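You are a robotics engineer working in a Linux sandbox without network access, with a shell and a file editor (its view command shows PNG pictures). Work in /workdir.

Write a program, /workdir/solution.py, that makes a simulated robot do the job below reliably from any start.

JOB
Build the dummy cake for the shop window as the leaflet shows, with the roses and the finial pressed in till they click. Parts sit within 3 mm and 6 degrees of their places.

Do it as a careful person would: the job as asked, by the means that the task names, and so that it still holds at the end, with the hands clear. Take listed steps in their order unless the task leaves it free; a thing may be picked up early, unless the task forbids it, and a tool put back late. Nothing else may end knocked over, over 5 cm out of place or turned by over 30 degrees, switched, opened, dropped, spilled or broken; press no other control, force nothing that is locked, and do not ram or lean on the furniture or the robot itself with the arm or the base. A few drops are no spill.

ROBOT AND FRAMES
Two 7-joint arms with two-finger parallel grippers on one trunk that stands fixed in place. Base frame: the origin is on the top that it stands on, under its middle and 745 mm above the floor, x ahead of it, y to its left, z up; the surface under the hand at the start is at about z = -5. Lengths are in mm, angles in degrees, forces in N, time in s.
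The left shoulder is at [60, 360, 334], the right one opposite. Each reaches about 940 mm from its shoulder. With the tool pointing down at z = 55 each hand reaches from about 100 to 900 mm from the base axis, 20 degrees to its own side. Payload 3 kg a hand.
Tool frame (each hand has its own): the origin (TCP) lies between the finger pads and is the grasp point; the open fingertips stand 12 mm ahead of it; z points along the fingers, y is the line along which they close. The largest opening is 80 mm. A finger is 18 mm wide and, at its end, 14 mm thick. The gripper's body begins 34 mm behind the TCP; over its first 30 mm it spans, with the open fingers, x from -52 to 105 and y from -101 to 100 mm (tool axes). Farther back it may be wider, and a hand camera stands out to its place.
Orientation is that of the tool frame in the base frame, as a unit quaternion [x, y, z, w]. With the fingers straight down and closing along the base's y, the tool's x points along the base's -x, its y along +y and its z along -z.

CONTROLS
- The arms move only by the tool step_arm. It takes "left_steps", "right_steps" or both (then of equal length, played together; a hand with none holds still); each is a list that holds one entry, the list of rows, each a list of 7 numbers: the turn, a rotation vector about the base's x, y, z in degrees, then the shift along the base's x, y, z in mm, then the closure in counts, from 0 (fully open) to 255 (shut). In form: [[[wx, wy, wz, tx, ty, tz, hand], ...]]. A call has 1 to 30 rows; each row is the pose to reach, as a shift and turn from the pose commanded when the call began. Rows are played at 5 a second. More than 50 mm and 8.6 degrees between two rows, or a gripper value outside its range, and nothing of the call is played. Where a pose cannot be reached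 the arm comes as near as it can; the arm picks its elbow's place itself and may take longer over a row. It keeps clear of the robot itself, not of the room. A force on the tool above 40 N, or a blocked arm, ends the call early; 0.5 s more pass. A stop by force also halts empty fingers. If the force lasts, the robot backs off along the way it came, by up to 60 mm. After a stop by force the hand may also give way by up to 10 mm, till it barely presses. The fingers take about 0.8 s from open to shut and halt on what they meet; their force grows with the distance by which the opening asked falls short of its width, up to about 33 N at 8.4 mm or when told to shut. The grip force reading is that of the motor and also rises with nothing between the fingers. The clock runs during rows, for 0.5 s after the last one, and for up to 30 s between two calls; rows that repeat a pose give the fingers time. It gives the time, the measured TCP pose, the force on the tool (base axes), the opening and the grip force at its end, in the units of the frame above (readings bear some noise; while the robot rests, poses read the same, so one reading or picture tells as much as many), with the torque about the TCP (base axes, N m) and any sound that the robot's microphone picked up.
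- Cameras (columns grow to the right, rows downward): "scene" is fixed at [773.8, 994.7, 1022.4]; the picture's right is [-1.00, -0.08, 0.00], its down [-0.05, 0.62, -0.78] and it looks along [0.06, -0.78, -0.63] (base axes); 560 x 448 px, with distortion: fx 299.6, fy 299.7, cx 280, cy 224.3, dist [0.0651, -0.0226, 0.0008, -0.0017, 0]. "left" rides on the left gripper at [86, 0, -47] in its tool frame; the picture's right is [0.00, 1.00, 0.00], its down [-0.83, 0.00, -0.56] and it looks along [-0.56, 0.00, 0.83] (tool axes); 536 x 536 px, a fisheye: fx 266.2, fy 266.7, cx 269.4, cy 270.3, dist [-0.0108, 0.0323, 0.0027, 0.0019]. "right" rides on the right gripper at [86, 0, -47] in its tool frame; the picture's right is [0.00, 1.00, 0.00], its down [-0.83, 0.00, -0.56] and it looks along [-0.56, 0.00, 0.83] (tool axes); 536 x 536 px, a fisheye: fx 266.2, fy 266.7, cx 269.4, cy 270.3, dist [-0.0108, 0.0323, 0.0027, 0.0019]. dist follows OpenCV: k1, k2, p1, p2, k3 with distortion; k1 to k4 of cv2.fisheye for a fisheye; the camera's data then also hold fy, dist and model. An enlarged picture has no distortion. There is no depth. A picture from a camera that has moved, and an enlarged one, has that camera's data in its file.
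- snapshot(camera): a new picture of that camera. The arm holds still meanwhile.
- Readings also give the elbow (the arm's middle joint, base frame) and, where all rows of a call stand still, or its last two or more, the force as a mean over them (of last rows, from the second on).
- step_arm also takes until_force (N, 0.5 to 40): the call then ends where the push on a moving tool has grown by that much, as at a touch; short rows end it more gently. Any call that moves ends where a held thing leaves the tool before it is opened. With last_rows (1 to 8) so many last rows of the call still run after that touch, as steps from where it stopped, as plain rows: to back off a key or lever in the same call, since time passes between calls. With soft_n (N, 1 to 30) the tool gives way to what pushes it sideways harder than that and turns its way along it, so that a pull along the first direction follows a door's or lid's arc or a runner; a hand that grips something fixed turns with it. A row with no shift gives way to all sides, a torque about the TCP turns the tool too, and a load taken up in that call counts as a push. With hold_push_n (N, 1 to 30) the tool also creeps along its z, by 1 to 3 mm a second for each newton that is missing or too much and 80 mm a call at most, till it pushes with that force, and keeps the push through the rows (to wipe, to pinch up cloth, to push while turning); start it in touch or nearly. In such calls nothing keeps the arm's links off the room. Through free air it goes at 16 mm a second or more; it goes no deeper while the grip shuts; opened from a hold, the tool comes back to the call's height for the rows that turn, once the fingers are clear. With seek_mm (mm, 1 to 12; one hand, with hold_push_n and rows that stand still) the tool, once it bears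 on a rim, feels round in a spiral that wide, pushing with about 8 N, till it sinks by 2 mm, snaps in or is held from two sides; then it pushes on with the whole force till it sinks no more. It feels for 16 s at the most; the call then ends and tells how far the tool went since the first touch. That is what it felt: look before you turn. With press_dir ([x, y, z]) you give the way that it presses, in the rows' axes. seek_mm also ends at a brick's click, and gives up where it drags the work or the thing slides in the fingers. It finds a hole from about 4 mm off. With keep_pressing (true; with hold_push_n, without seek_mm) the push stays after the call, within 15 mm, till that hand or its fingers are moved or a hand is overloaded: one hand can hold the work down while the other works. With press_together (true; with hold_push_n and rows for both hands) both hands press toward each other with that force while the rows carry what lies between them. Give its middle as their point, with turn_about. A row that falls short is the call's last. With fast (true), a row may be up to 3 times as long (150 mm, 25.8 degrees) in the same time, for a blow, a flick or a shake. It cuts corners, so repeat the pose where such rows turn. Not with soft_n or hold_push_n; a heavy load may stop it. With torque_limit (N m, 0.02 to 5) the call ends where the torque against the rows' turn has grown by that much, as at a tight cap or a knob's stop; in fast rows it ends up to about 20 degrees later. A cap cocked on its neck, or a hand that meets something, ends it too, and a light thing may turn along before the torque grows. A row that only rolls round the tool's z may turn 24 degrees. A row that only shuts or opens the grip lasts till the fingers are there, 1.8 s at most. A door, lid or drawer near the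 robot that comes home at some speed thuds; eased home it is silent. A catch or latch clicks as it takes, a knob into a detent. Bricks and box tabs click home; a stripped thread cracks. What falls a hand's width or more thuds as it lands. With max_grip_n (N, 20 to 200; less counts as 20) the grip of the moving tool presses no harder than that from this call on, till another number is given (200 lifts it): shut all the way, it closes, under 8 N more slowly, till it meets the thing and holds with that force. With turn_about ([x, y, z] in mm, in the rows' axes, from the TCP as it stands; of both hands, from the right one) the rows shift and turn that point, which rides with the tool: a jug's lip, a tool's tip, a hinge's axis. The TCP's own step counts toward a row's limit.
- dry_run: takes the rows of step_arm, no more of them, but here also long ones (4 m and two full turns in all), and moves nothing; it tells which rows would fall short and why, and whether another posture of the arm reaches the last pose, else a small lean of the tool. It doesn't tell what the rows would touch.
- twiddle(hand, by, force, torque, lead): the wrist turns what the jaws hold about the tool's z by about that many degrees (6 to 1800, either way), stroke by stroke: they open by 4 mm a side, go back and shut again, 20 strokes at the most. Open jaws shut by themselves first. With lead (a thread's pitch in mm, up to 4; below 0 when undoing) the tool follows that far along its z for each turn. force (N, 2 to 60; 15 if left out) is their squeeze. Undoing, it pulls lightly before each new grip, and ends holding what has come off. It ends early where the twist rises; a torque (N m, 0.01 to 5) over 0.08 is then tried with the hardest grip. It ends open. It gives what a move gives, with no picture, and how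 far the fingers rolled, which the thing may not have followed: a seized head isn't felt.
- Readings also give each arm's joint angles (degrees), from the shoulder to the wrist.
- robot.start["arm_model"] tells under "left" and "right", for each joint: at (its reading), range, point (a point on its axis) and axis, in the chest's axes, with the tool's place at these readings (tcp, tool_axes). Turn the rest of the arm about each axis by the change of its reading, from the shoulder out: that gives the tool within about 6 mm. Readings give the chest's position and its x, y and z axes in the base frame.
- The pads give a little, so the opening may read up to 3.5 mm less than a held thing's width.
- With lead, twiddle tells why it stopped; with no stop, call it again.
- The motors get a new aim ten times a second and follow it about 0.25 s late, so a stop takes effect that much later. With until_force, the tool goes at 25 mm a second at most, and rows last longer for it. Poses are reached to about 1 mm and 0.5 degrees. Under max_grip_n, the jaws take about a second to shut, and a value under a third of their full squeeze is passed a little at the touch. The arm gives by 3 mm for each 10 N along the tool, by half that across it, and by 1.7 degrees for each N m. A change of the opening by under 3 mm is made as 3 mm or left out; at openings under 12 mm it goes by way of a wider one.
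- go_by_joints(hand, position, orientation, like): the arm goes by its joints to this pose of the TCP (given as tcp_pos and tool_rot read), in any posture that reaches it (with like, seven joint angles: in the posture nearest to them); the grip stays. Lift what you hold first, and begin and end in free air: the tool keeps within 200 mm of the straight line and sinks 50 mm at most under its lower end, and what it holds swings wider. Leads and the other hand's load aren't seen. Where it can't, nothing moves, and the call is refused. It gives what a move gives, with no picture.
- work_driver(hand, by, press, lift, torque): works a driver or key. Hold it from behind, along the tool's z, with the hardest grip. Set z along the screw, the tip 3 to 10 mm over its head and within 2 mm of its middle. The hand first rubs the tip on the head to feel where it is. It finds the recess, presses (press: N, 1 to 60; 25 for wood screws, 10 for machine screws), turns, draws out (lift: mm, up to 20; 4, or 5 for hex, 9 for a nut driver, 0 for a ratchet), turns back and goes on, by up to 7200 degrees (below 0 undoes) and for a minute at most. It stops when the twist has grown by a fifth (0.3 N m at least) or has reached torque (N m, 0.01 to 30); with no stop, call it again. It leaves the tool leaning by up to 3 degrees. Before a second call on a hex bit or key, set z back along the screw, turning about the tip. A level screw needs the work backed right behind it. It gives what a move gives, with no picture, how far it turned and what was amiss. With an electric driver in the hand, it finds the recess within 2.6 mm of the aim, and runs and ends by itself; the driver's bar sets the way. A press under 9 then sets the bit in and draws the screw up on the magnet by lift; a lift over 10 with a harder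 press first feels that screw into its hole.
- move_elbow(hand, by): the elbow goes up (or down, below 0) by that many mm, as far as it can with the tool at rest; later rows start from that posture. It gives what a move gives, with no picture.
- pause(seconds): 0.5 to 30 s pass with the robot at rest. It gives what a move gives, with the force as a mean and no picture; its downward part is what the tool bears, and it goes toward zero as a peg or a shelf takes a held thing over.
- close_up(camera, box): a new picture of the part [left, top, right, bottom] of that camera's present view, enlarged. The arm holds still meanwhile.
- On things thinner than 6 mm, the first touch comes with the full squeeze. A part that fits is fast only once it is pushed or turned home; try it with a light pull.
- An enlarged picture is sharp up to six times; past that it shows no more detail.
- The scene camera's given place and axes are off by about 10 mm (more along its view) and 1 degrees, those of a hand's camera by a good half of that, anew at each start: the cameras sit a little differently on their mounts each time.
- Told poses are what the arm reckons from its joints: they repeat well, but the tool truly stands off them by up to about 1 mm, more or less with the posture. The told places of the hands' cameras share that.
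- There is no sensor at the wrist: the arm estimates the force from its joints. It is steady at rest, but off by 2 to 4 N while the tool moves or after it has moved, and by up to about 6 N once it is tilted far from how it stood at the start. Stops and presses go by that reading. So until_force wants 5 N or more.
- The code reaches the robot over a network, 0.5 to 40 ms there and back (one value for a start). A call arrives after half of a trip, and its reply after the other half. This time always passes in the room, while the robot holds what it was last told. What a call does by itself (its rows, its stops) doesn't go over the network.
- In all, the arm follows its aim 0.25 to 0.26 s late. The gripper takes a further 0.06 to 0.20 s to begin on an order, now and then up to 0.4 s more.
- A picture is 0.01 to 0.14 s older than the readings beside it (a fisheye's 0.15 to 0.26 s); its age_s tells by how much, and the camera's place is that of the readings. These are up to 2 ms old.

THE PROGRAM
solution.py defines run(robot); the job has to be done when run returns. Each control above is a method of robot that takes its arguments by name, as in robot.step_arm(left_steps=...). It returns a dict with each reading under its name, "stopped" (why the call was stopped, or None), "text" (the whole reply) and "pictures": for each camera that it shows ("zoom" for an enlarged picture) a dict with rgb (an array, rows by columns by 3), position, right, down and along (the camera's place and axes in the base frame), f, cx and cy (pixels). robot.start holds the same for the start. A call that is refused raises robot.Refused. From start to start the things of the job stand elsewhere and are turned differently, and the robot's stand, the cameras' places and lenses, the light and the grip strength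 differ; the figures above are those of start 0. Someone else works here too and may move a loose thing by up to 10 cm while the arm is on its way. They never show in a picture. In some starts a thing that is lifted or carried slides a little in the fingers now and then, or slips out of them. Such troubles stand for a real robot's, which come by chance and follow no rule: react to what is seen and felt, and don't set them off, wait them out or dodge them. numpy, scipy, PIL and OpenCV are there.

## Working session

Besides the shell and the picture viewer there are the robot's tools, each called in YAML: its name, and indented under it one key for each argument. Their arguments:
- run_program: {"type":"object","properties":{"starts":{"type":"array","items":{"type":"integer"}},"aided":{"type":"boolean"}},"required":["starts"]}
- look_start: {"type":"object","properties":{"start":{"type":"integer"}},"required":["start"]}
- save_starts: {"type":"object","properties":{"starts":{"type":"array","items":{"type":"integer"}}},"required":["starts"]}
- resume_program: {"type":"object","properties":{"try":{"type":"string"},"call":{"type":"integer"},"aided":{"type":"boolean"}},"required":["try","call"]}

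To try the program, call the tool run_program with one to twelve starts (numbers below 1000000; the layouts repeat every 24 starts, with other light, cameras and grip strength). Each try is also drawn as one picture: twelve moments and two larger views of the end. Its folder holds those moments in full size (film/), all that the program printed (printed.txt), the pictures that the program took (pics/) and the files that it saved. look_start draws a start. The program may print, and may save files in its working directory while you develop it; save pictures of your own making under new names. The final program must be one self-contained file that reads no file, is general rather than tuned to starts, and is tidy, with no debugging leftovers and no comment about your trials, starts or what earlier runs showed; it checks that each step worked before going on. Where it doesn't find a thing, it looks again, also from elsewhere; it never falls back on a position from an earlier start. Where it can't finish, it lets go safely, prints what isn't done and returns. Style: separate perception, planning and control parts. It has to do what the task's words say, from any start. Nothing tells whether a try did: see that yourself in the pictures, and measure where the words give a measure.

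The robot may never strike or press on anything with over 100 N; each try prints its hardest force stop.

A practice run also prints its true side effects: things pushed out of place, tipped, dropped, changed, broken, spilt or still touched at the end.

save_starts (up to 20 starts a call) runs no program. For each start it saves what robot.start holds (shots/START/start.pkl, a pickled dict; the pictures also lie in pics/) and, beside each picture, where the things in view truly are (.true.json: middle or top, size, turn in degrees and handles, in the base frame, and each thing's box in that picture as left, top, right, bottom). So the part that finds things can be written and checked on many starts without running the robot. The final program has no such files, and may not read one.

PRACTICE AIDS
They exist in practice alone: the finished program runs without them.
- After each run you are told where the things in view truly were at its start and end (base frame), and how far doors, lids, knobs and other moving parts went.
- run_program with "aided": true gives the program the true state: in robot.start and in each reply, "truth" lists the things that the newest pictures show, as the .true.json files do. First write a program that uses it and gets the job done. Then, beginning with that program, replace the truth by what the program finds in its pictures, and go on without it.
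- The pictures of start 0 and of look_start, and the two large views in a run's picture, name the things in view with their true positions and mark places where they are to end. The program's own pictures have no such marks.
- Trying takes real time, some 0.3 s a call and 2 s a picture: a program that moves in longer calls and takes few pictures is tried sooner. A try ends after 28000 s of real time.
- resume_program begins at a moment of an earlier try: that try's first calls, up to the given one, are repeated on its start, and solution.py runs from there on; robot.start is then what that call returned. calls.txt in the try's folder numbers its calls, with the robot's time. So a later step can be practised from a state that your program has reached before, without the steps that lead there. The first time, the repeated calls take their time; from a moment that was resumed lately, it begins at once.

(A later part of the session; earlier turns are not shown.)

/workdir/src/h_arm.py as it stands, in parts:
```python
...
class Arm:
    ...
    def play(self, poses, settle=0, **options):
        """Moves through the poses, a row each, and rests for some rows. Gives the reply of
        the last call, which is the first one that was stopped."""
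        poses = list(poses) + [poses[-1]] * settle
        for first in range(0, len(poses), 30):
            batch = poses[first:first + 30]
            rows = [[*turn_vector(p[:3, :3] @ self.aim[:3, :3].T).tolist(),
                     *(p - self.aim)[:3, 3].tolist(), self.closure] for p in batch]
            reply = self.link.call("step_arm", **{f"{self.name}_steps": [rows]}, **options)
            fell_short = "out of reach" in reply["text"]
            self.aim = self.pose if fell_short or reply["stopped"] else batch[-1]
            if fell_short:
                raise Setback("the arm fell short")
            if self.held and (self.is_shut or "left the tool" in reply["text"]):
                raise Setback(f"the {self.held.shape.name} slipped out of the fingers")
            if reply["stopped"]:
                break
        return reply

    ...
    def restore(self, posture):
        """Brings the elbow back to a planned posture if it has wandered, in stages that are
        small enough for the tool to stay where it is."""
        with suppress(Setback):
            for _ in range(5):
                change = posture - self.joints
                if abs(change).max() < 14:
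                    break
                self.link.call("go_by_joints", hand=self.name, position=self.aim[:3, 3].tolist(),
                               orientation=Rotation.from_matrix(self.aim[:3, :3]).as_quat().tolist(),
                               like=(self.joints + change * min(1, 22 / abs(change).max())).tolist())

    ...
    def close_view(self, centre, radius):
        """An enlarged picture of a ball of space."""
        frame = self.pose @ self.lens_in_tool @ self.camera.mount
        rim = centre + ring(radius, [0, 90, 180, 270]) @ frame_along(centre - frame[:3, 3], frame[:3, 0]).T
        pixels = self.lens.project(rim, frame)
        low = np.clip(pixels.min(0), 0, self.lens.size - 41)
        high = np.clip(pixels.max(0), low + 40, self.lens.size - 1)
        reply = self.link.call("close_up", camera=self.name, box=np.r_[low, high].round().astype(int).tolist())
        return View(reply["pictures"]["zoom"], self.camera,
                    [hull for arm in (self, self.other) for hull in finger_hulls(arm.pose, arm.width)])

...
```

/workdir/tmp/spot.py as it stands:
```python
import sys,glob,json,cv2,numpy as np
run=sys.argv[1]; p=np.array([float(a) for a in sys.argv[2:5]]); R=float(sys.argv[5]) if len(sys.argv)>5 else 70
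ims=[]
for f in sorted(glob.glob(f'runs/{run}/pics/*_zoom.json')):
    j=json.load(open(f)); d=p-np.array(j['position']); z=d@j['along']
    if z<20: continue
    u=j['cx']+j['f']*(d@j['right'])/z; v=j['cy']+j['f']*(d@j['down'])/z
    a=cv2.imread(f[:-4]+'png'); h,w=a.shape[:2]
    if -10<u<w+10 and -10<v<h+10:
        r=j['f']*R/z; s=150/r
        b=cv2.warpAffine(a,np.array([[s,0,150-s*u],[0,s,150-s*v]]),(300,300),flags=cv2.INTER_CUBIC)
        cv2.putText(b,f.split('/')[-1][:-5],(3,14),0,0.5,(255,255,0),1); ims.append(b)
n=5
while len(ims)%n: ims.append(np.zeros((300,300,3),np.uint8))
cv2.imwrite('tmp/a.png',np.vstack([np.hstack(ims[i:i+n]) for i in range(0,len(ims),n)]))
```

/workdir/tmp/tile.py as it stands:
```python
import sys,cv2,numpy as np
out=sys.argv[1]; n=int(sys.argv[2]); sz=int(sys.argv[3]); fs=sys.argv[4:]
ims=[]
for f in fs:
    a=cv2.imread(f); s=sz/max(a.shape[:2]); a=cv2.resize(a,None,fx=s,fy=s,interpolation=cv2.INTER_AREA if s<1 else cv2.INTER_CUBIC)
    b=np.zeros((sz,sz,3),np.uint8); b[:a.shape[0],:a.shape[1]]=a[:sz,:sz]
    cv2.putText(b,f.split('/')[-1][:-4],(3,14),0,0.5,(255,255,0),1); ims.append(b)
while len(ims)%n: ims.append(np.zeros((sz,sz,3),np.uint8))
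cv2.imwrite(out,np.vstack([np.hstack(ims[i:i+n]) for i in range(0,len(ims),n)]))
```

View /workdir/tmp/a.png

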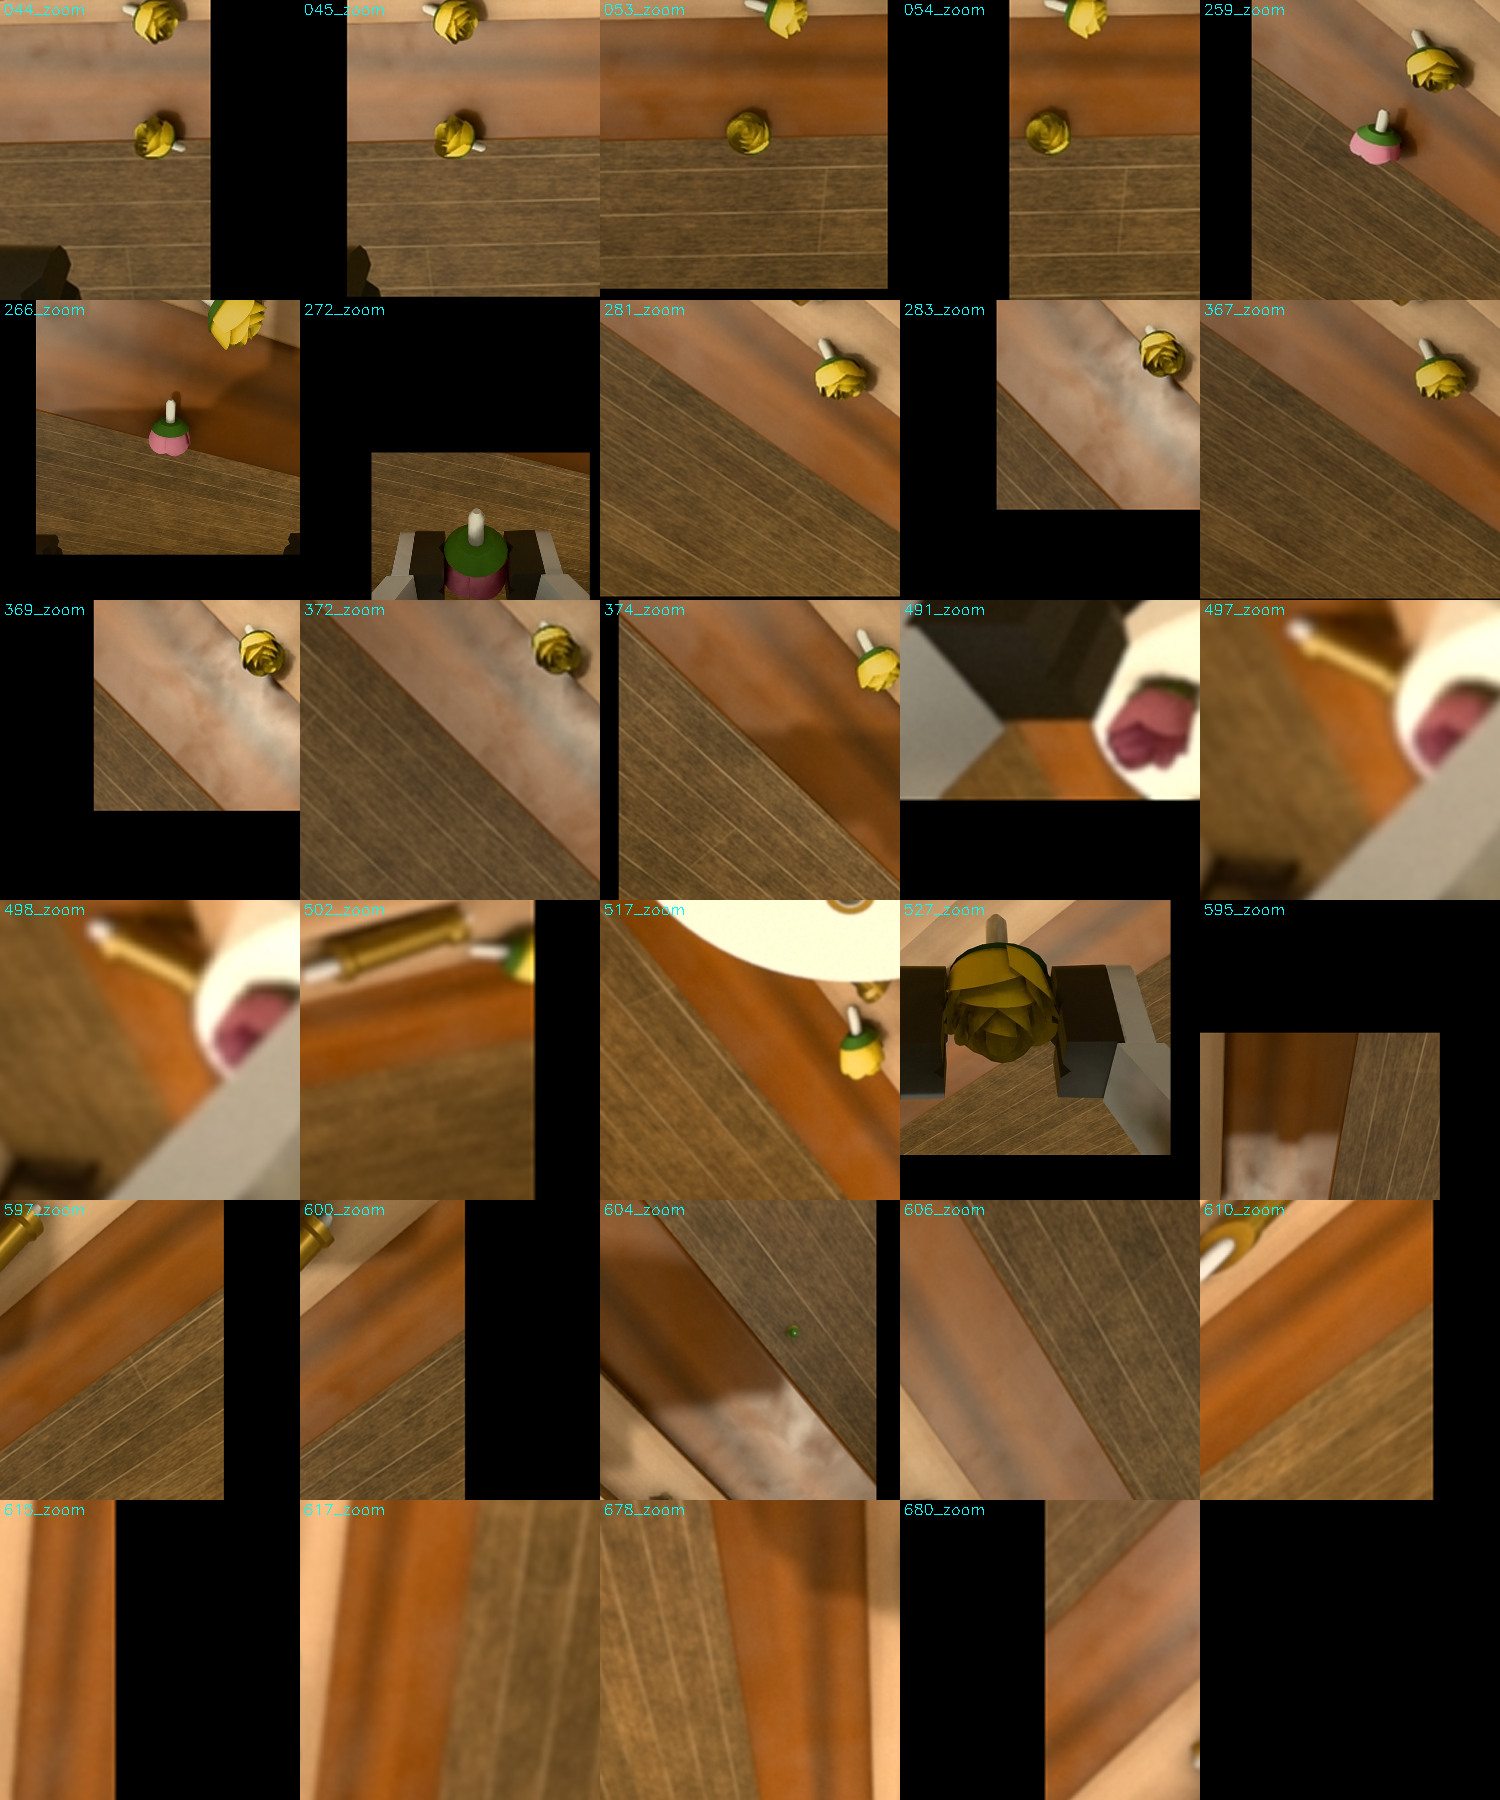

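```bash
cd /workdir; P=runs/021_start51/pics; python3 tmp/tile.py tmp/a.png 4 380 $P/044_zoom.png $P/045_zoom.png $P/072_zoom.png $P/110_zoom.png $P/144_zoom.png $P/181_zoom.png $P/198_zoom.png $P/200_zoom.png $P/242_zoom.png $P/250_zoom.png $P/259_zoom.png $P/261_zoom.png; for n in 242 250 259; do cat $P/${n}_zoom.json; echo; done; awk 'NR>=60 && NR<=260' runs/021_start51/calls.txt | tr '\n' ';' | sed 's/ s / /g; s/step_arm/s/g; s/close_up/C/g; s/go_by_joints/j/g'
```

```text
{"position": [424.1, 224.4, 200.8], "right": [-0.9654, -0.2602, 0.0149], "down": [-0.2424, 0.8751, -0.4188], "along": [0.0959, -0.4079, -0.908], "f": 616.9, "cx": 251.3, "cy": -50.4, "age_s": 0.193}
{"position": [422.9, 225.0, 200.4], "right": [-0.9918, -0.1284, 0.0012], "down": [-0.1165, 0.8964, -0.4278], "along": [0.0539, -0.4244, -0.9038], "f": 847.7, "cx": 217.3, "cy": -127.6, "age_s": 0.206}
{"position": [548.0, 226.6, 304.2], "right": [-0.7091, 0.7051, 0.0026], "down": [0.6155, 0.6172, 0.4901], "along": [0.3439, 0.3492, -0.8716], "f": 470.7, "cx": 444.2, "cy": 435.3, "age_s": 0.177}
60 97.1 s;61 97.1 C;62 98.7 s;63 100.0 s;64 103.3 s;65 104.4 s;66 106.9 s;67 106.9 C;68 113.2 s;69 114.5 j;70 115.7 j;71 116.8 s;72 120.8 s;73 120.8 C;74 120.9 C;75 120.9 C;76 122.7 s;77 122.7 C;78 122.7 C;79 122.8 C;80 124.3 s;81 125.0 s;82 128.2 s;83 128.9 s;84 129.7 s;85 130.4 s;86 131.1 s;87 132.4 s;88 134.3 s;89 140.2 s;90 142.2 j;91 145.8 s;92 150.1 s;93 150.1 C;94 151.7 s;95 153.1 s;96 156.4 s;97 157.5 s;98 160.0 s;99 160.0 C;100 165.5 s;101 166.8 j;102 168.0 j;103 169.1 s;104 172.9 s;105 174.0 j;106 174.1 C;107 174.2 C;108 174.2 C;109 176.1 s;110 176.8 s;111 180.1 s;112 180.8 s;113 181.5 s;114 182.2 s;115 183.3 s;116 185.2 s;117 190.5 s;118 191.9 j;119 195.2 s;120 200.4 s;121 201.5 j;122 201.5 C;123 203.0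 s;124 204.7 s;125 206.0 s;126 209.5 s;127 210.6 s;128 213.1 s;129 213.1 C;130 218.6 s;131 219.8 j;132 221.1 j;133 222.3 j;134 223.4 s;135 228.5 s;136 229.7 j;137 229.7 C;138 229.8 C;139 229.8 C;140 231.7 s;141 232.4 s;142 235.4 s;143 236.1 s;144 236.8 s;145 237.5 s;146 238.2 s;147 239.1 s;148 240.4 s;149 242.3 s;150 246.8 s;151 248.1 j;152 252.8 s;153 256.5 s;154 257.9 j;155 257.9 C;156 259.5 s;157 261.2 s;158 262.5 s;159 265.8 s;160 266.9 s;161 269.4 s;162 269.5 C;163 274.8 s;164 275.9 j;165 277.6 s;166 279.9 s;167 281.2 s;168 283.7 s;169 285.5 s;170 286.8 s;171 286.8 C;172 288.8 s;173 288.8 C;174 308.3 s;175 310.3 j;176 315.1 s;177 315.1 C;178 316.7 s;179 318.0 s;180 321.3 s;181 322.4 s;182 324.9 s;183 324.9 C;184 331.6 s;185 332.9 s;186 334.2 j;187 335.3 s;188 339.2 s;189 340.4 j;190 340.4 C;191 341.0 C;192 341.0 C;193 342.7 s;194 342.7 C;195 342.8 C;196 342.9 C;197 344.7 s;198 345.4 s;199 348.7 s;200 349.4 s;201 350.1 s;202 350.8 s;203 351.5 s;204 352.2 s;205 353.6 s;206 355.5 s;207 360.0 s;208 361.3 j;209 364.9 s;210 370.4 s;211 370.4 C;212 372.0 s;213 373.9 s;214 375.2 s;215 378.5 s;216 379.6 s;217 382.1 s;218 382.2 C;219 385.5 s;220 387.4 s;221 388.6 s;222 389.9 s;223 391.0 s;224 393.3 s;225 395.1 s;226 396.4 s;227 396.4 C;228 398.4 s;229 398.4 C;230 409.5 s;231 411.6 j;232 416.0 s;233 416.1 C;234 417.6 s;235 418.9 s;236 422.2 s;237 423.5 s;238 426.0 s;239 426.1 C;240 427.9 s;241 429.6 s;242 431.9 s;243 433.6 s;244 436.1 s;245 437.9 s;246 439.2 s;247 439.2 C;248 441.2 s;249 441.2 C;250 454.9 s;251 458.5 s;252 458.5 C;253 460.1 s;254 461.4 s;255 464.7 s;256 465.8 s;257 468.3 s;258 468.3 C;259 473.1 s;260 474.4 s;
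```

View /workdir/tmp/a.png

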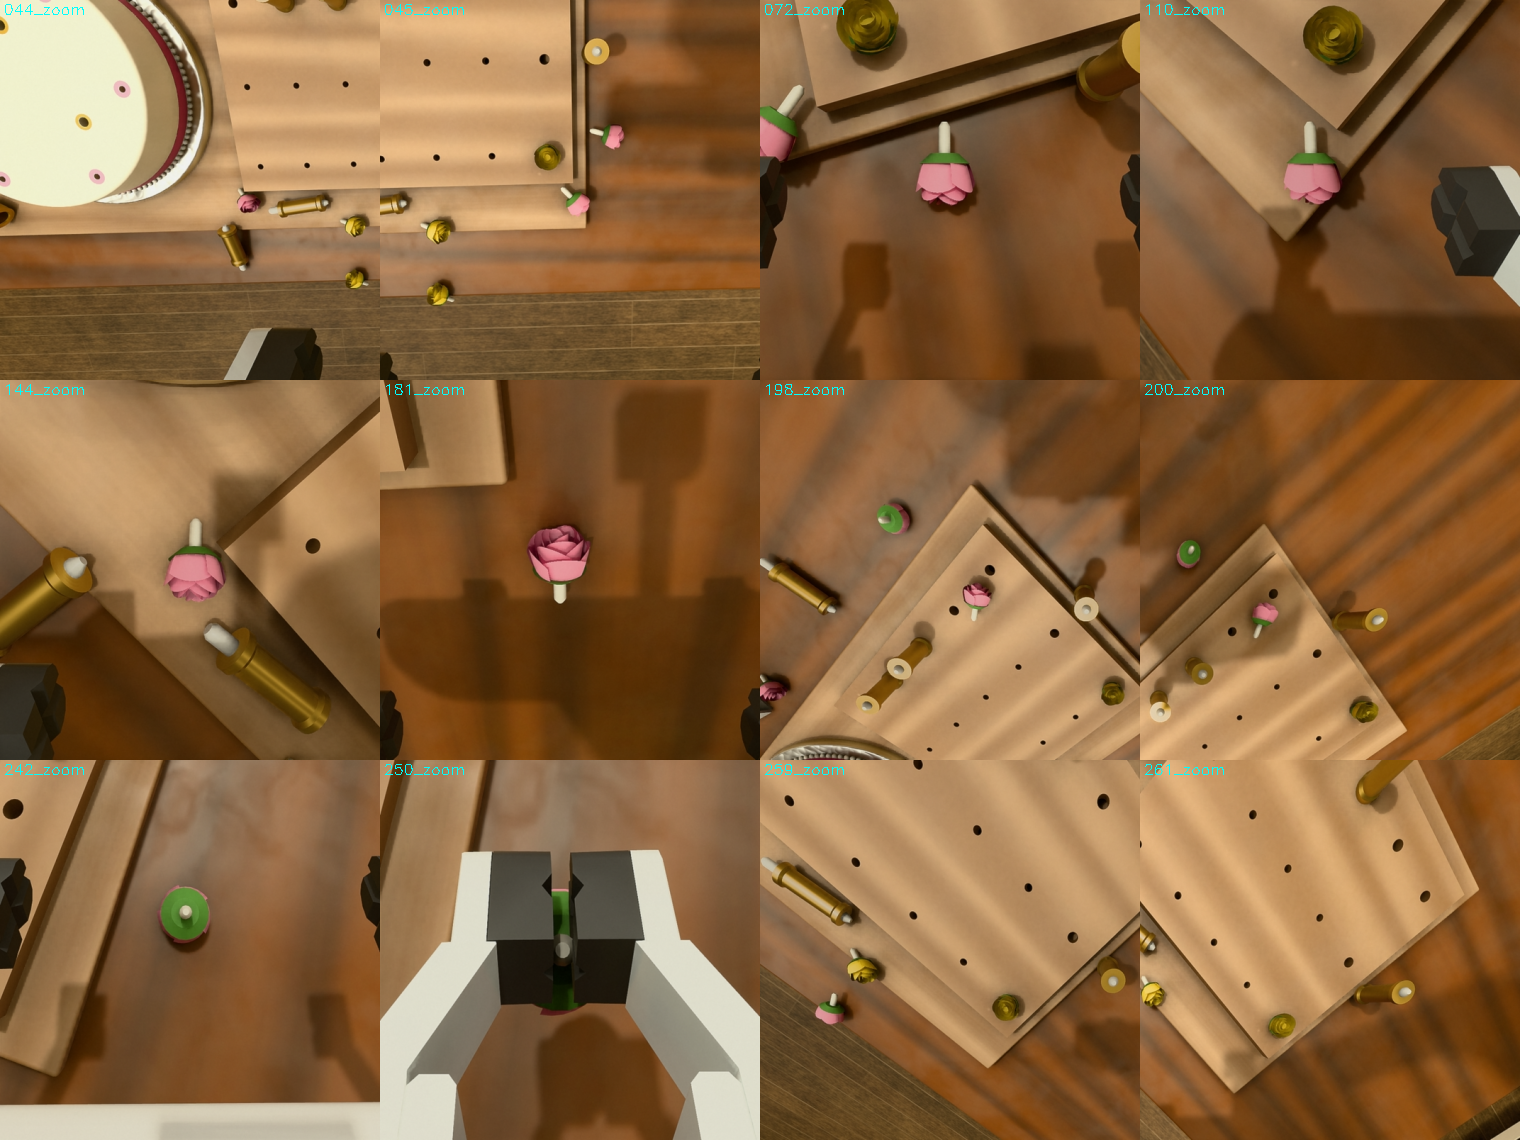

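```bash
cd /workdir; cat tr.sh; cat src/h_arm.py; ls runs/018_start27
```

```text
# tr.sh run pattern
grep -E "$2" runs/$1/trace.txt | sed 's/ q \[[^]]*\]//; s/np.float64//g; s/  */ /g; s/\[ /[/g; s/: the force on the tool changed.*//' | cut -c1-${3:-150}
# ======================================================================================
# Control: one arm
# ======================================================================================

class Setback(Exception):
    """A step did not go as planned; the builder looks again and tries anew."""


# All but the first come from fits to pictures that show nothing of use.
TROUBLES = Setback, ValueError, IndexError, cv2.error


class Link:
    """The robot and its latest readings."""

    def __init__(self, robot):
        self.robot, self.readings, self.clicks = robot, robot.start, 0

    def call(self, control, **arguments):
        try:
            reply = getattr(self.robot, control)(**arguments)
        except self.robot.Refused as refusal:
            raise Setback(f"{control} was refused: {refusal}") from refusal
        if "time_s" in reply:
            self.readings = reply
        self.clicks += any(line.startswith("heard") and ("snap" in line or "click" in line)
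                           for line in reply["text"].splitlines())
        return reply


def between(start, goal, step, turn_step=8.0):
    """Evenly spaced poses from start (left out) to goal."""
    shift, twist = goal[:3, 3] - start[:3, 3], turn_vector(goal[:3, :3] @ start[:3, :3].T)
    count = int(np.ceil(max(norm(shift) / step, norm(twist) / turn_step, 1)))
    shares = np.arange(1, count + 1)[:, None] / count
    return list(pose(turn_matrix(shares * twist) @ start[:3, :3], start[:3, 3] + shares * shift))


class Arm:
    def __init__(self, link, name):
        start = link.robot.start
        self.link, self.name, self.side = link, name, 1 if name == "left" else -1
        self.chain = Chain(start["arm_model"][name],
                           pose(np.transpose(start["chest axes"]), start["chest position"]))
        self.camera, self.other = Camera(), None
        self.held = None        # the part between the fingers, in the tool's frame
        self.rest = pose(tool_down(self.side * 25), [420, self.side * 530, 380])
        self.lens = self.wide_view()
        self.lens_in_tool = inverse(self.pose) @ self.lens.told
        self.aim = self.pose    # the pose last commanded
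        self.free_height = None
        self.aim_fingers(self.width)

    def reading(self, name):
        return np.array(self.link.readings[f"{self.name}_{name}"], float)

    @property
    def pose(self):
        return pose(Rotation.from_quat(self.reading("tool_rot")).as_matrix(), self.reading("tcp_pos"))

    @property
    def joints(self):
        return self.reading("joint angles")

    @property
    def force(self):
        return self.reading("ft_force")

    @property
    def width(self):
        return float(self.reading("gripper_width"))

    @property
    def is_shut(self):
        return self.width < 1.2

    @property
    def eye(self):
        return carry(self.pose, self.lens_in_tool[:3, 3])

    def play(self, poses, settle=0, **options):
        """Moves through the poses, a row each, and rests for some rows. Gives the reply of
        the last call, which is the first one that was stopped."""
        poses = list(poses) + [poses[-1]] * settle
        for first in range(0, len(poses), 30):
            batch = poses[first:first + 30]
            rows = [[*turn_vector(p[:3, :3] @ self.aim[:3, :3].T).tolist(),
                     *(p - self.aim)[:3, 3].tolist(), self.closure] for p in batch]
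            reply = self.link.call("step_arm", **{f"{self.name}_steps": [rows]}, **options)
            fell_short = "out of reach" in reply["text"]
            self.aim = self.pose if fell_short or reply["stopped"] else batch[-1]
            if fell_short:
                raise Setback("the arm fell short")
            if self.held and (self.is_shut or "left the tool" in reply["text"]):
                raise Setback(f"the {self.held.shape.name} slipped out of the fingers")
            if reply["stopped"]:
                break
        return reply

    def follow(self, poses, settle=0):
        """Like play, for free air: any stop is a setback."""
        reply = self.play(poses, settle)
        if reply["stopped"]:
            raise Setback(reply["stopped"])

    def line(self, goal, step=40.0, settle=0):
        self.follow(between(self.aim, goal, step), settle)

    def dive(self, goal):
        """Goes straight down from free air, noting the height to come back to."""
        self.free_height = self.aim[2, 3]
        self.line(goal, step=10)

    def back_out(self):
        """Rises straight up to where the last dive began, unless that has been done."""
        height, self.free_height = self.free_height, None
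        if height is not None:
            self.line(shifted(self.aim, (height - self.aim[2, 3]) * Z), step=10, settle=2)

    def feel(self, goal, force, within, step=1.5):
        """Creeps down toward a goal till a push of this force stops it, and tells by how much it
        fell short. A stop that is not within the given distance of the goal is tested once more."""
        for _ in range(2):
            self.play(between(self.aim, goal, step), until_force=force)
            short = (self.pose - goal)[2, 3]
            if short < within:
                break
        return short

    def press(self, most):
        """Presses down harder and harder, giving way sideways, till something clicks."""
        start, rest, clicks = self.aim, self.force, self.link.clicks
        for _ in range(14):
            push = self.force - rest
            if self.link.clicks > clicks or push[2] > most:
                break
            self.play([shifted(self.aim, [0.2 * push[0], 0.2 * push[1], -1.8])])
        self.line(pose(start[:3, :3], self.pose[:3, 3]), step=6)

    def aim_fingers(self, width):
        """Sets the opening that the fingers take with the next move."""
        self.closure = int(np.clip(round(255 * (1 - width / 80)), 0, 255))

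    def fingers(self, width):
        self.aim_fingers(width)
        self.play([self.aim], settle=1)

    def open_wide(self):
        if self.width < 75:
            self.fingers(80)

    def sweep(self, postures, goal, settle=0):
        """Leads the tool along the way that it takes when the joints turn evenly from each
        posture to the next, and on to the exact goal."""
        ends = [self.joints, *postures]
        fine = np.vstack([np.linspace(a, b, int(abs(b - a).max() * 3) + 2) for a, b in zip(ends, ends[1:])])
        way = self.chain.forward(fine)[0]
        spans = np.maximum(norm(np.diff(way[:, :3, 3], axis=0)) / 44,
                           norm(turn_vector(way[1:, :3, :3] @ np.swapaxes(way[:-1, :3, :3], 1, 2))) / 7.3)
        run = np.r_[0, np.cumsum(spans)]
        marks = np.linspace(0, run[-1], int(np.ceil(run[-1])) + 1)[1:-1]
        stops = [self.aim, *way[np.searchsorted(run, marks)], goal]
        self.follow([p for a, b in zip(stops, stops[1:]) for p in between(a, b, 48, 8.2)], settle)

    def restore(self, posture):
        """Brings the elbow back to a planned posture if it has wandered, in stages that are
        small enough for the tool to stay where it is."""
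        with suppress(Setback):
            for _ in range(5):
                change = posture - self.joints
                if abs(change).max() < 14:
                    break
                self.link.call("go_by_joints", hand=self.name, position=self.aim[:3, 3].tolist(),
                               orientation=Rotation.from_matrix(self.aim[:3, :3]).as_quat().tolist(),
                               like=(self.joints + change * min(1, 22 / abs(change).max())).tolist())

    def wide_view(self):
        return View(self.link.call("snapshot", camera=self.name)["pictures"][self.name], self.camera)

    def close_view(self, centre, radius):
        """An enlarged picture of a ball of space."""
        frame = self.pose @ self.lens_in_tool @ self.camera.mount
        rim = centre + ring(radius, [0, 90, 180, 270]) @ frame_along(centre - frame[:3, 3], frame[:3, 0]).T
        pixels = self.lens.project(rim, frame)
        low = np.clip(pixels.min(0), 0, self.lens.size - 41)
        high = np.clip(pixels.max(0), low + 40, self.lens.size - 1)
        reply = self.link.call("close_up", camera=self.name, box=np.r_[low, high].round().astype(int).tolist())
        return View(reply["pictures"]["zoom"], self.camera,
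                    [hull for arm in (self, self.other) for hull in finger_hulls(arm.pose, arm.width)])

    def viewpoint(self, rotation, eye):
        """The tool's pose that puts the camera at the given place."""
        return pose(rotation, eye - rotation @ self.lens_in_tool[:3, 3])


calls.txt
film
film.png
keep.pkl
pics
pics.pkl
printed.txt
solution.py
state638.pkl
trace.txt
```

```bash
cd /workdir; cat src/i_crew.py
```

```text
# ======================================================================================
# Control: moving about and looking
# ======================================================================================

def needed(result, lack):
    if result is None:
        raise Setback(lack)
    return result


class Crew:
    """Both arms, and what they have found out about the table."""

    def __init__(self, robot):
        self.link = Link(robot)
        self.arms = left, right = [Arm(self.link, name) for name in ("left", "right")]
        left.other, right.other = right, left
        self.scene = self.planner = None
        self.attempt = 0        # how often the present step has been tried before

    @staticmethod
    def fly(arm, tools):
        """Takes an arm, high over the bare table, to the first of these poses that it reaches."""
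        postures, costs = arm.chain.solve(np.array(tools))
        k = needed(next(iter(np.nonzero(np.isfinite(costs))[0]), None), "a viewpoint is out of reach")
        arm.sweep([postures[k]], tools[k], settle=2)
        arm.restore(postures[k])

    def go(self, move, settle=2):
        """Takes an arm and its load to a planned pose by a clear route."""
        arm = needed(move, "no clear pose").arm
        arm.sweep(needed(self.planner.route(move), "no clear route"), move.tool, settle)
        arm.restore(move.posture)

    def park(self, arm):
        if norm((arm.aim - arm.rest)[:3, 3]) < 5:
            return
        if self.planner:
            self.go(Move(arm, arm.rest, arm.chain.solve(arm.rest)[0][0]), settle=0)
        else:
            self.fly(arm, [arm.rest])

    def set_up(self):
        """Finds the kit, calibrates the hands' cameras on it and finds the loose parts."""
        left, right = self.arms
        aside = ring(15 * self.attempt, 140 * self.attempt)
        self.fly(right, [pose(tool_down(0, 20), [600, -140, 380] + 2 * aside)])
        kit = needed(sight_kit(right.wide_view()), "the bottom tier is not in sight")
        wide, rings, tiles = [], [], []
        for arm in right, left:
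            bearing = heading(kit.centre - arm.chain.shoulder)
            for eye in kit.at(np.array([[0, 380, 350], [40, 120, 350]]) * [1, arm.side, 1] + aside / 2):
                self.fly(arm, [arm.viewpoint(tool_down(kit.yaw, 18 - 3 * k), eye - ring(30 * k, bearing))
                               for k in range(6)])
                wide.append(arm.wide_view())
                rings.append(arm.close_view(kit.centre, 115))
                tiles += [arm.close_view(middle, 165)
                          for middle in kit.at(grid([-120, 110], [135 * arm.side, 390 * arm.side], [-75]))]
            for yaw, roll, pitch in (70, -15, 0), (0, 20, -15), (-75, -20, 10), (-155, 0, 0):
                rotations = (turn(Z, bearing) @ turn(X, roll * arm.side) @ turn(Y, pitch - np.arange(0, 50, 10))
                             @ tool_down(yaw * arm.side))
                self.fly(arm, [arm.viewpoint(r, kit.centre - r @ [-84, 0, 267]) for r in rotations])
                rings.append(arm.close_view(kit.centre, 115))
            self.park(arm)
        kit = needed(calibrate(rings, kit), "the pictures of the bottom tier do not agree")
        self.scene = Scene(kit, Leaflet(wide, kit))
        self.planner = Planner(self.scene)
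        self.scene.update(tiles)

    def look_round(self, point, radius=130):
        """Looks at the surroundings of a point on the table from two sides."""
        views = []
        point = np.r_[point[:2], self.scene.ground(point) + 10]
        arm = min(self.arms, key=lambda a: norm(a.chain.shoulder - point) + 0.2 * norm(a.eye - point))
        self.park(arm.other)
        for _ in range(2):
            self.go(self.planner.overlook(arm, point, [view.position for view in views]))
            arm.open_wide()
            views.append(arm.close_view(point, radius))
        self.scene.update(views)
        note('looked', self.scene.kit.local(point).round(), len(self.scene.loose), self.scene.missing())

    def search(self, last_seen):
        """Looks over the table, the nearest patch first, till no part is missing."""
        patches = self.scene.kit.at(grid([-130, 130], np.linspace(-480, 480, 6), [0]))
        for patch in sorted([*patches, self.scene.faces()[-1][0]], key=lambda p: norm(p - last_seen)):
            if not self.scene.missing():
                break
            with suppress(Setback):
                self.look_round(patch, 160)
```

```bash
cd /workdir; for r in runs/017_* runs/018_*; do n=$(basename $r); echo "== $n"; sh tr.sh $n ' laid |^laid| take |^take' 130 | grep -B1 -A1 laid | grep -v '^--'; done | head -150
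```

```text
== 017_start14
 # take pink rose [152. 72. -65.] cost 11.3 (-159, -13) [0.88 0.57 0.24] 1.0 1.21 1.0
 # laid [120. -221. -60.] [0.76 -0.57 -0.31] 1.5
 # take pink rose [116. -215. -65.] cost 3.2 (50, 0) [-0.74 0.62 1.52] 10.0 1.32 2.0
 # take pink rose [125. 402. -65.] cost 11.5 (0, 30) [-0.88 0.04 0.71] 4.0 1.37 1.0
 # laid [80. 351. -49.] [0.59 0.81 0. ] -0.2
 # take pink rose [80. 352. -49.] cost 3.3 (60, 0) [0.19 0.55 0.35] 4.0 1.3 2.0
 # take pink rose [-119. 215. -65.] cost 13.7 (14, -90) [1.08 0.07 0.86] 4.0 1.23 7.0
 # laid [60. 351. -50.] [0.6 0.8 0. ] -1.4
 # take pink rose [59. 353. -49.] cost 3.3 (65, 0) [-0.24 0.32 -0.19] 2.0 1.3 2.0
 # take yellow rose [55. 463. -79.] cost 8.8 (180, 0) [-0.12 -0.02 -0.38] 1.0 1.22 1.0
 # laid [20. 351. -48.] [0.11 0.99 -0. ] 0.0
 # take yellow rose [20. 349. -49.] cost 3.2 (60, 0) [-0.65 0.05 0.61] 5.0 1.35 2.0
 # laid [-59. 352. -52.] [0.11 0.96 0.26] -1.9
 # take yellow rose [-59. 356. -49.] cost 2.9 (65, 0) [0.34 0.65 0.37] 2.0 1.31 2.0
 # take pillar [194. 301. -80.] cost 9.2 (0, 0) [-0.24 -0.28 0.41] 0.0 1.44 1.0
 # laid [60. 351. -50.] [0.6 0.8 -0. ] -0.4
 # take pillar [60. 352. -51.] cost 3.2 (65, 0) [0.04 0.39 0.69] 0.0 1.43 1.0
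 # take pillar [172. 262. -71.] cost 9.6 (-15, 0) [-0.09 -0.14 0.64] 1.0 1.23 1.0
 # laid [60. 352. -49.] [0.6 0.8 0. ] -1.4
 # take pillar [60. 352. -51.] cost 3.3 (65, 0) [0.12 0.29 -0.12] 0.0 1.43 0.0
 # take pillar [125. 221. -66.] cost 19.2 (0, -71) [0.89 0.24 0.04] 0.0 1.28 1.0
 # laid [61. 351. -50.] [0.12 0.99 -0. ] -0.5
 # take pillar [61. 347. -51.] cost 3.8 (65, 0) [-0.03 -0.21 -0.4 ] 0.0 1.42 0.0
 # laid [59. 352. -26.] [0.08 0.71 0.7 ] 6.9
 # take pillar [82. 386. -52.] cost 5.0 (60, 0) [-0.48 0.27 -0.11] 1.0 1.43 1.0
== 017_start15
 # take pink rose [205. 205. -74.] cost 11.3 (-135, 0) [-0.37 0.92 -0.01] 3.0 1.36 3.0
 # laid [40. 351. -49.] [-0.02 1. 0. ] -0.8
 # take pink rose [40. 351. -49.] cost 2.7 (60, 0) [-0.43 0.24 1.15] 2.0 1.3 2.0
 # take pink rose [133. 362. -65.] cost 11.7 (179, -90) [-0.48 0.22 1.02] 6.0 1.14 6.0
 # laid [80. 351. -50.] [-0.02 1. -0. ] -1.3
 # take pink rose [79. 351. -49.] cost 3.0 (60, 0) [-0.71 -0.13 0.17] 1.0 1.3 1.0
 # take pink rose [152. 176. -59.] cost 14.1 (-30, 0) [-0.08 -1.3 0.34] 0.0 1.32 4.0
 # laid [60. 351. -45.] [0.83 0.5 -0.26] 1.0
 # take pink rose [59. 353. -49.] cost 3.3 (55, 0) [-1.61 0.15 0.98] 4.0 1.3 4.0
 # take pillar [-174. 186. -79.] cost 10.3 (15, 0) [-1.4 -4.94 -1.64] 11.0 1.41 13.0
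 # laid [-60. 195. -50.] [-1. -0.02 -0. ] -0.1
 # take pillar [-60. 189. -50.] cost 3.3 (55, 0) [-0.03 1.5 2.09] 1.0 1.43 2.0
 # take yellow rose [146. 87. -65.] cost 11.5 (-160, 17) [-0.83 0.32 0.05] 0.0 1.34 1.0
 # laid [39. 351. -45.] [-0.01 0.95 -0.3 ] 1.5
 # take yellow rose [33. 346. -49.] cost 2.9 (60, 0) [-0.97 -0.36 0.48] 3.0 1.32 3.0
 # take pillar [-24. 434. -80.] cost 13.5 (84, -90) [-1.34 -0.08 0.13] 0.0 1.43 1.0
 # laid [-20. 351. -50.] [-0.02 1. 0. ] -0.6
 # take pillar [-20. 350. -51.] cost 2.9 (65, 0) [-0.85 0.16 0.68] 0.0 1.38 1.0
 # take pillar [78. 427. -80.] cost 13.9 (178, 90) [-1.38 0.73 1.1 ] 1.0 1.39 4.0
 # laid [60. 351. -51.] [-0.02 1. -0. ] -1.1
 # take pillar [60. 352. -51.] cost 3.6 (65, 0) [-1.38 0.43 1.18] 0.0 1.39 2.0
== 017_start16
 # take pink rose [122. 389. -64.] cost 12.0 (-115, -90) [-3.44 -0.25 -0.09] 5.0 1.2 6.0
 # laid [80. 351. -49.] [0.04 1. 0. ] -0.3
 # take pink rose [75. 352. -49.] cost 2.6 (65, 0) [0.49 0.28 -0.19] 1.0 1.26 2.0
 # take pink rose [126. 170. -65.] cost 12.3 (-3, -90) [-0.56 -0.21 -0.95] 1.0 1.34 1.0
 # laid [80. 351. -49.] [0.05 1. -0. ] -1.0
 # take pink rose [79. 352. -49.] cost 2.7 (65, 0) [0.55 0.68 -0.05] 2.0 1.32 2.0
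 # take pink rose [-112. 426. -79.] cost 12.1 (-2, -90) [-0.52 -0.7 0.1 ] 1.0 1.21 1.0
 # laid [20. 351. -48.] [0.05 1. 0. ] -0.1
 # take pink rose [14. 351. -49.] cost 3.3 (55, 0) [0.46 0.23 -0.02] 2.0 1.31 2.0
 # take yellow rose [179. 352. -79.] cost 8.8 (180, 0) [-0.57 0.34 0.15] 1.0 1.3 1.0
 # laid [80. 351. -47.] [0.04 1. -0. ] -0.8
 # take yellow rose [78. 350. -49.] cost 2.6 (65, 0) [0.93 0.12 -0.07] 2.0 1.34 2.0
 # take yellow rose [-29. 429. -79.] cost 11.9 (-1, 38) [0.74 0.43 -0.33] 2.0 1.39 1.0
 # laid [60. 351. -48.] [0.89 0.46 -0. ] 0.1
 # take yellow rose [58. 356. -49.] cost 2.9 (60, 0) [0.47 -0.42 -0.09] 1.0 1.33 1.0
 # take yellow rose [-118. 197. -65.] cost 12.6 (2, -90) [0.43 -0.65 -0.41] 4.0 1.23 8.0
 # laid [-61. 351. -49.] [0.04 1. 0. ] -0.8
 # take yellow rose [-61. 352. -49.] cost 2.6 (65, 0) [0.99 0.26 -0.07] 3.0 1.37 3.0
 # take pillar [146. 40. -65.] cost 13.0 (-30, 0) [-0.4 0.16 0.9 ] 0.0 1.39 1.0
 # laid [-60. 248. -50.] [-0.89 -0.46 0. ] -0.1
 # take pillar [-55. 237. -51.] cost 3.7 (50, 0) [0.11 0.06 -1.03] 0.0 1.43 1.0
 # take pillar [-182. 267. -80.] cost 14.5 (150, 90) [-0.53 0.67 -1.03] 1.0 1.45 1.0
 # laid [-60. 351. -50.] [0.04 1. -0. ] -0.2
 # take pillar [-49. 350. -50.] cost 2.7 (65, 0) [0.44 -0.11 -0.68] 1.0 1.42 1.0
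== 017_start17
 # take pink rose [144. 165. -65.] cost 10.3 (180, 0) [0.65 -0.72 -0.38] 2.0 1.23 3.0
 # laid [80. 351. -47.] [0.03 1. 0. ] 1.2
 # take pink rose [90. 354. -49.] cost 2.8 (65, 0) [-0.74 0.43 0.74] 4.0 1.34 4.0
 # take pink rose [150. 419. -76.] cost 9.7 (-15, 0) [-0.07 1.37 -0.04] 1.0 1.28 2.0
 # laid [80. 351. -48.] [0.52 0.85 -0. ] 0.1
 # take pink rose [79. 355. -49.] cost 2.9 (60, 0) [0.22 0.48 0.37] 2.0 1.28 3.0
 # take pink rose [218. 36. -79.] cost 10.8 (171, -11) [-0.3 0.38 -0.5 ] 2.0 1.17 1.0
 # laid [60. -195. -64.] [1. -0.02 0. ] -1.2
 # take pink rose [58. -183. -65.] cost 3.8 (50, 0) [0.26 0.31 0.87] 2.0 1.37 3.0
 # take pink rose [126. 219. -65.] cost 13.2 (-179, -47) [-1.35 0.38 0.08] 1.0 1.22 3.0
 # laid [59. 325. -48.] [0.03 1. -0. ] 0.3
 # take pink rose [52. 325. -49.] cost 4.0 (55, 0) [0.02 0.12 0.19] 2.0 1.32 2.0
 # take pink rose [-146. 210. -73.] cost 14.2 (-30, 0) [-0.5 -0.02 0.11] 1.0 1.25 2.0
 # laid [80. 350. -41.] [0.47 0.78 -0.41] 4.2
 # take pink rose [94. 366. -43.] cost 11.9 (-30, 0) [-0.23 -0.3 0.11] 1.0 1.29 1.0
 # laid [80. 351. -45.] [0.5 0.82 -0.26] 0.6
 # take pink rose [81. 351. -49.] cost 3.3 (60, 0) [0.03 0.33 0.53] 2.0 1.34 3.0
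 # take pink rose [180. 262. -79.] cost 14.3 (165, 0) [1.31 -0.43 -0.14] 1.0 1.2 3.0
 # laid [80. 351. -50.] [0.02 1. -0. ] -1.4
 # take pink rose [73. 354. -49.] cost 3.0 (65, 0) [-0.61 1.03 0.52] 3.0 1.32 3.0
 # take pillar [-116. 164. -67.] cost 15.5 (43, -90) [0.48 -0.42 -0.49] 1.0 1.33 1.0
 # laid [-60. 195. -50.] [0.52 0.85 -0. ] -0.6
 # take pillar [-77. 204. -51.] cost 4.1 (50, 0) [-0.61 0.26 0.02] 0.0 1.45 1.0
 # take pillar [207. -16. -79.] cost 16.6 (8, -37) [0.2 0.64 1.53] 1.0 1.39 2.0
 # laid [20. 247. -50.] [-1. 0.03 -0. ] -0.3
 # take pillar [19. 248. -51.] cost 4.2 (50, 0) [-0.29 0.62 -0.2 ] 0.0 1.44 1.0
== 017_start18
 # take pink rose [127. 228. -65.] cost 10.6 (-179, -19) [-0.27 1.56 0.02] 0.0 1.2 2.0
 # laid [-20. 352. -43.] [0.03 1. -0. ] -0.4
 # take pink rose [-12. 356. -49.] cost 5.7 (45, 0) [2.08 1.2 0.69] 5.0 1.3 16.0
 # take pink rose [25. 439. -79.] cost 11.1 (-179, 24) [-0.06 -0.19 -0.72] 2.0 1.17 1.0
 # laid [-20. 351. -44.] [0.04 1. -0. ] 1.7
 # take pink rose [-10. 360. -51.] cost 1.9 (90, 0) [-0.41 0.54 -0.84] 2.0 1.25 2.0
 # take pink rose [-152. 152. -73.] cost 20.0 (-120, 0) [-0.2 -0.07 -0.57] 2.0 1.38 6.0
 # laid [0. 351. -45.] [-0.45 0.85 -0.27] 1.1
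 # take pink rose [-0. 350. -49.] cost 3.7 (55, 0) [-2.84 0.1 0.2 ] 1.0 1.31 3.0
 # take yellow rose [148. 148. -65.] cost 12.1 (10, 13) [-7.41 -1.52 2.07] 15.0 1.37 23.0
 # laid [20. 351. -48.] [0.03 1. -0. ] 0.1
 # take yellow rose [20. 350. -49.] cost 2.8 (65, 0) [-0.26 0.73 -0.03] 1.0 1.34 2.0
 # take yellow rose [142. 327. -65.] cost 11.4 (180, -29) [0.51 -0.76 -0.26] 2.0 1.24 1.0
 # laid [40. 351. -48.] [0.04 1. 0. ] -0.0
 # take yellow rose [40. 352. -49.] cost 2.7 (65, 0) [-0.12 0.83 -0.05] 1.0 1.33 2.0
 # take yellow rose [125. 376. -65.] cost 12.5 (0, -49) [0.15 0.56 -0.28] 4.0 1.24 1.0
 # laid [80. 351. -48.] [0.04 1. 0. ] -0.1
 # take yellow rose [80. 352. -49.] cost 2.9 (65, 0) [-0.48 0.42 0.61] 2.0 1.33 2.0
 # take pillar [181. 258. -74.] cost 9.4 (165, 0) [-0.3 0.8 0.76] 0.0 1.14 1.0
 # laid [60. 352. -45.] [0.04 0.97 0.25] -0.3
 # take pillar [60. 353. -51.] cost 3.8 (65, 0) [-0.23 0.3 -1.42] 0.0 1.36 0.0
== 017_start19
 # take pink rose [147. 116. -65.] cost 9.4 (180, 0) [-0.29 -0.44 0.52] 3.0 1.13 3.0
 # laid [60. 221. -50.] [-0.81 0.58 -0. ] -2.0
 # take pink rose [59. 224. -51.] cost 1.7 (65, 0) [-0.82 0.8 0.56] 2.0 1.27 2.0
 # take pink rose [-157. 258. -73.] cost 14.2 (-30, 0) [0.87 0.55 0.32] 2.0 1.32 4.0
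 # laid [-59. 325. -47.] [-0.91 -0.42 -0. ] 0.9
 # take pink rose [-64. 324. -49.] cost 3.1 (60, 0) [-0.62 -0.41 -0.28] 1.0 1.33 1.0
 # take pillar [-43. 459. -79.] cost 8.8 (180, 0) [-0.05 0.68 0.56] 2.0 1.21 2.0
 # laid [-60. 351. -50.] [0.1 1. -0. ] -0.2
 # take pillar [-60. 351. -51.] cost 3.7 (65, 0) [0.23 0.24 -0.36] 0.0 1.42 0.0
 # take yellow rose [133. 348. -65.] cost 10.9 (178, -12) [0.61 0.74 -0.17] 3.0 1.2 10.0
 # laid [80. 351. -48.] [0.1 1. 0. ] -0.0
 # take yellow rose [73. 353. -49.] cost 2.8 (65, 0) [0.4 0.22 0.26] 2.0 1.31 2.0
 # take yellow rose [128. 287. -65.] cost 13.3 (1, -55) [-0.49 0.3 0.44] 2.0 1.29 1.0
 # laid [80. 351. -48.] [0.09 1. -0. ] -0.1
 # take yellow rose [81. 351. -49.] cost 2.9 (65, 0) [-0.13 0.12 -0.34] 2.0 1.35 2.0
 # take pillar [127. 162. -66.] cost 12.3 (165, 0) [-0.1 -0.12 -6.89] 17.0 1.37 9.0
 # laid [61. 350. -51.] [0.1 1. 0. ] -0.9
 # take pillar [61. 350. -51.] cost 3.2 (65, 0) [-0.01 0.5 -0.52] 0.0 1.42 1.0
 # take pillar [-156. 207. -76.] cost 12.2 (-165, 0) [0.61 0.47 0.12] 0.0 1.26 1.0
 # laid [-60. 351. -51.] [0.1 0.99 0. ] -1.4
 # take pillar [-60. 351. -51.] cost 3.1 (65, 0) [0.26 0.06 -0.88] 0.0 1.42 1.0
 # take pillar [-161. 156. -80.] cost 14.9 (-148, 90) [-0.31 0.39 -0.02] 1.0 1.24 2.0
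 # laid [-59. 273. -48.] [-0.1 -1. -0. ] 2.1
 # take pillar [-72. 272. -51.] cost 3.7 (50, 0) [-0.47 -0. -0.68] 0.0 1.37 1.0
== 017_start20
 # take pink rose [133. 175. -65.] cost 11.1 (0, -27) [-0.18 0.56 0.32] 3.0 1.39 0.0
 # laid [40. 221. -48.] [0.99 -0.11 0. ] 0.1
```

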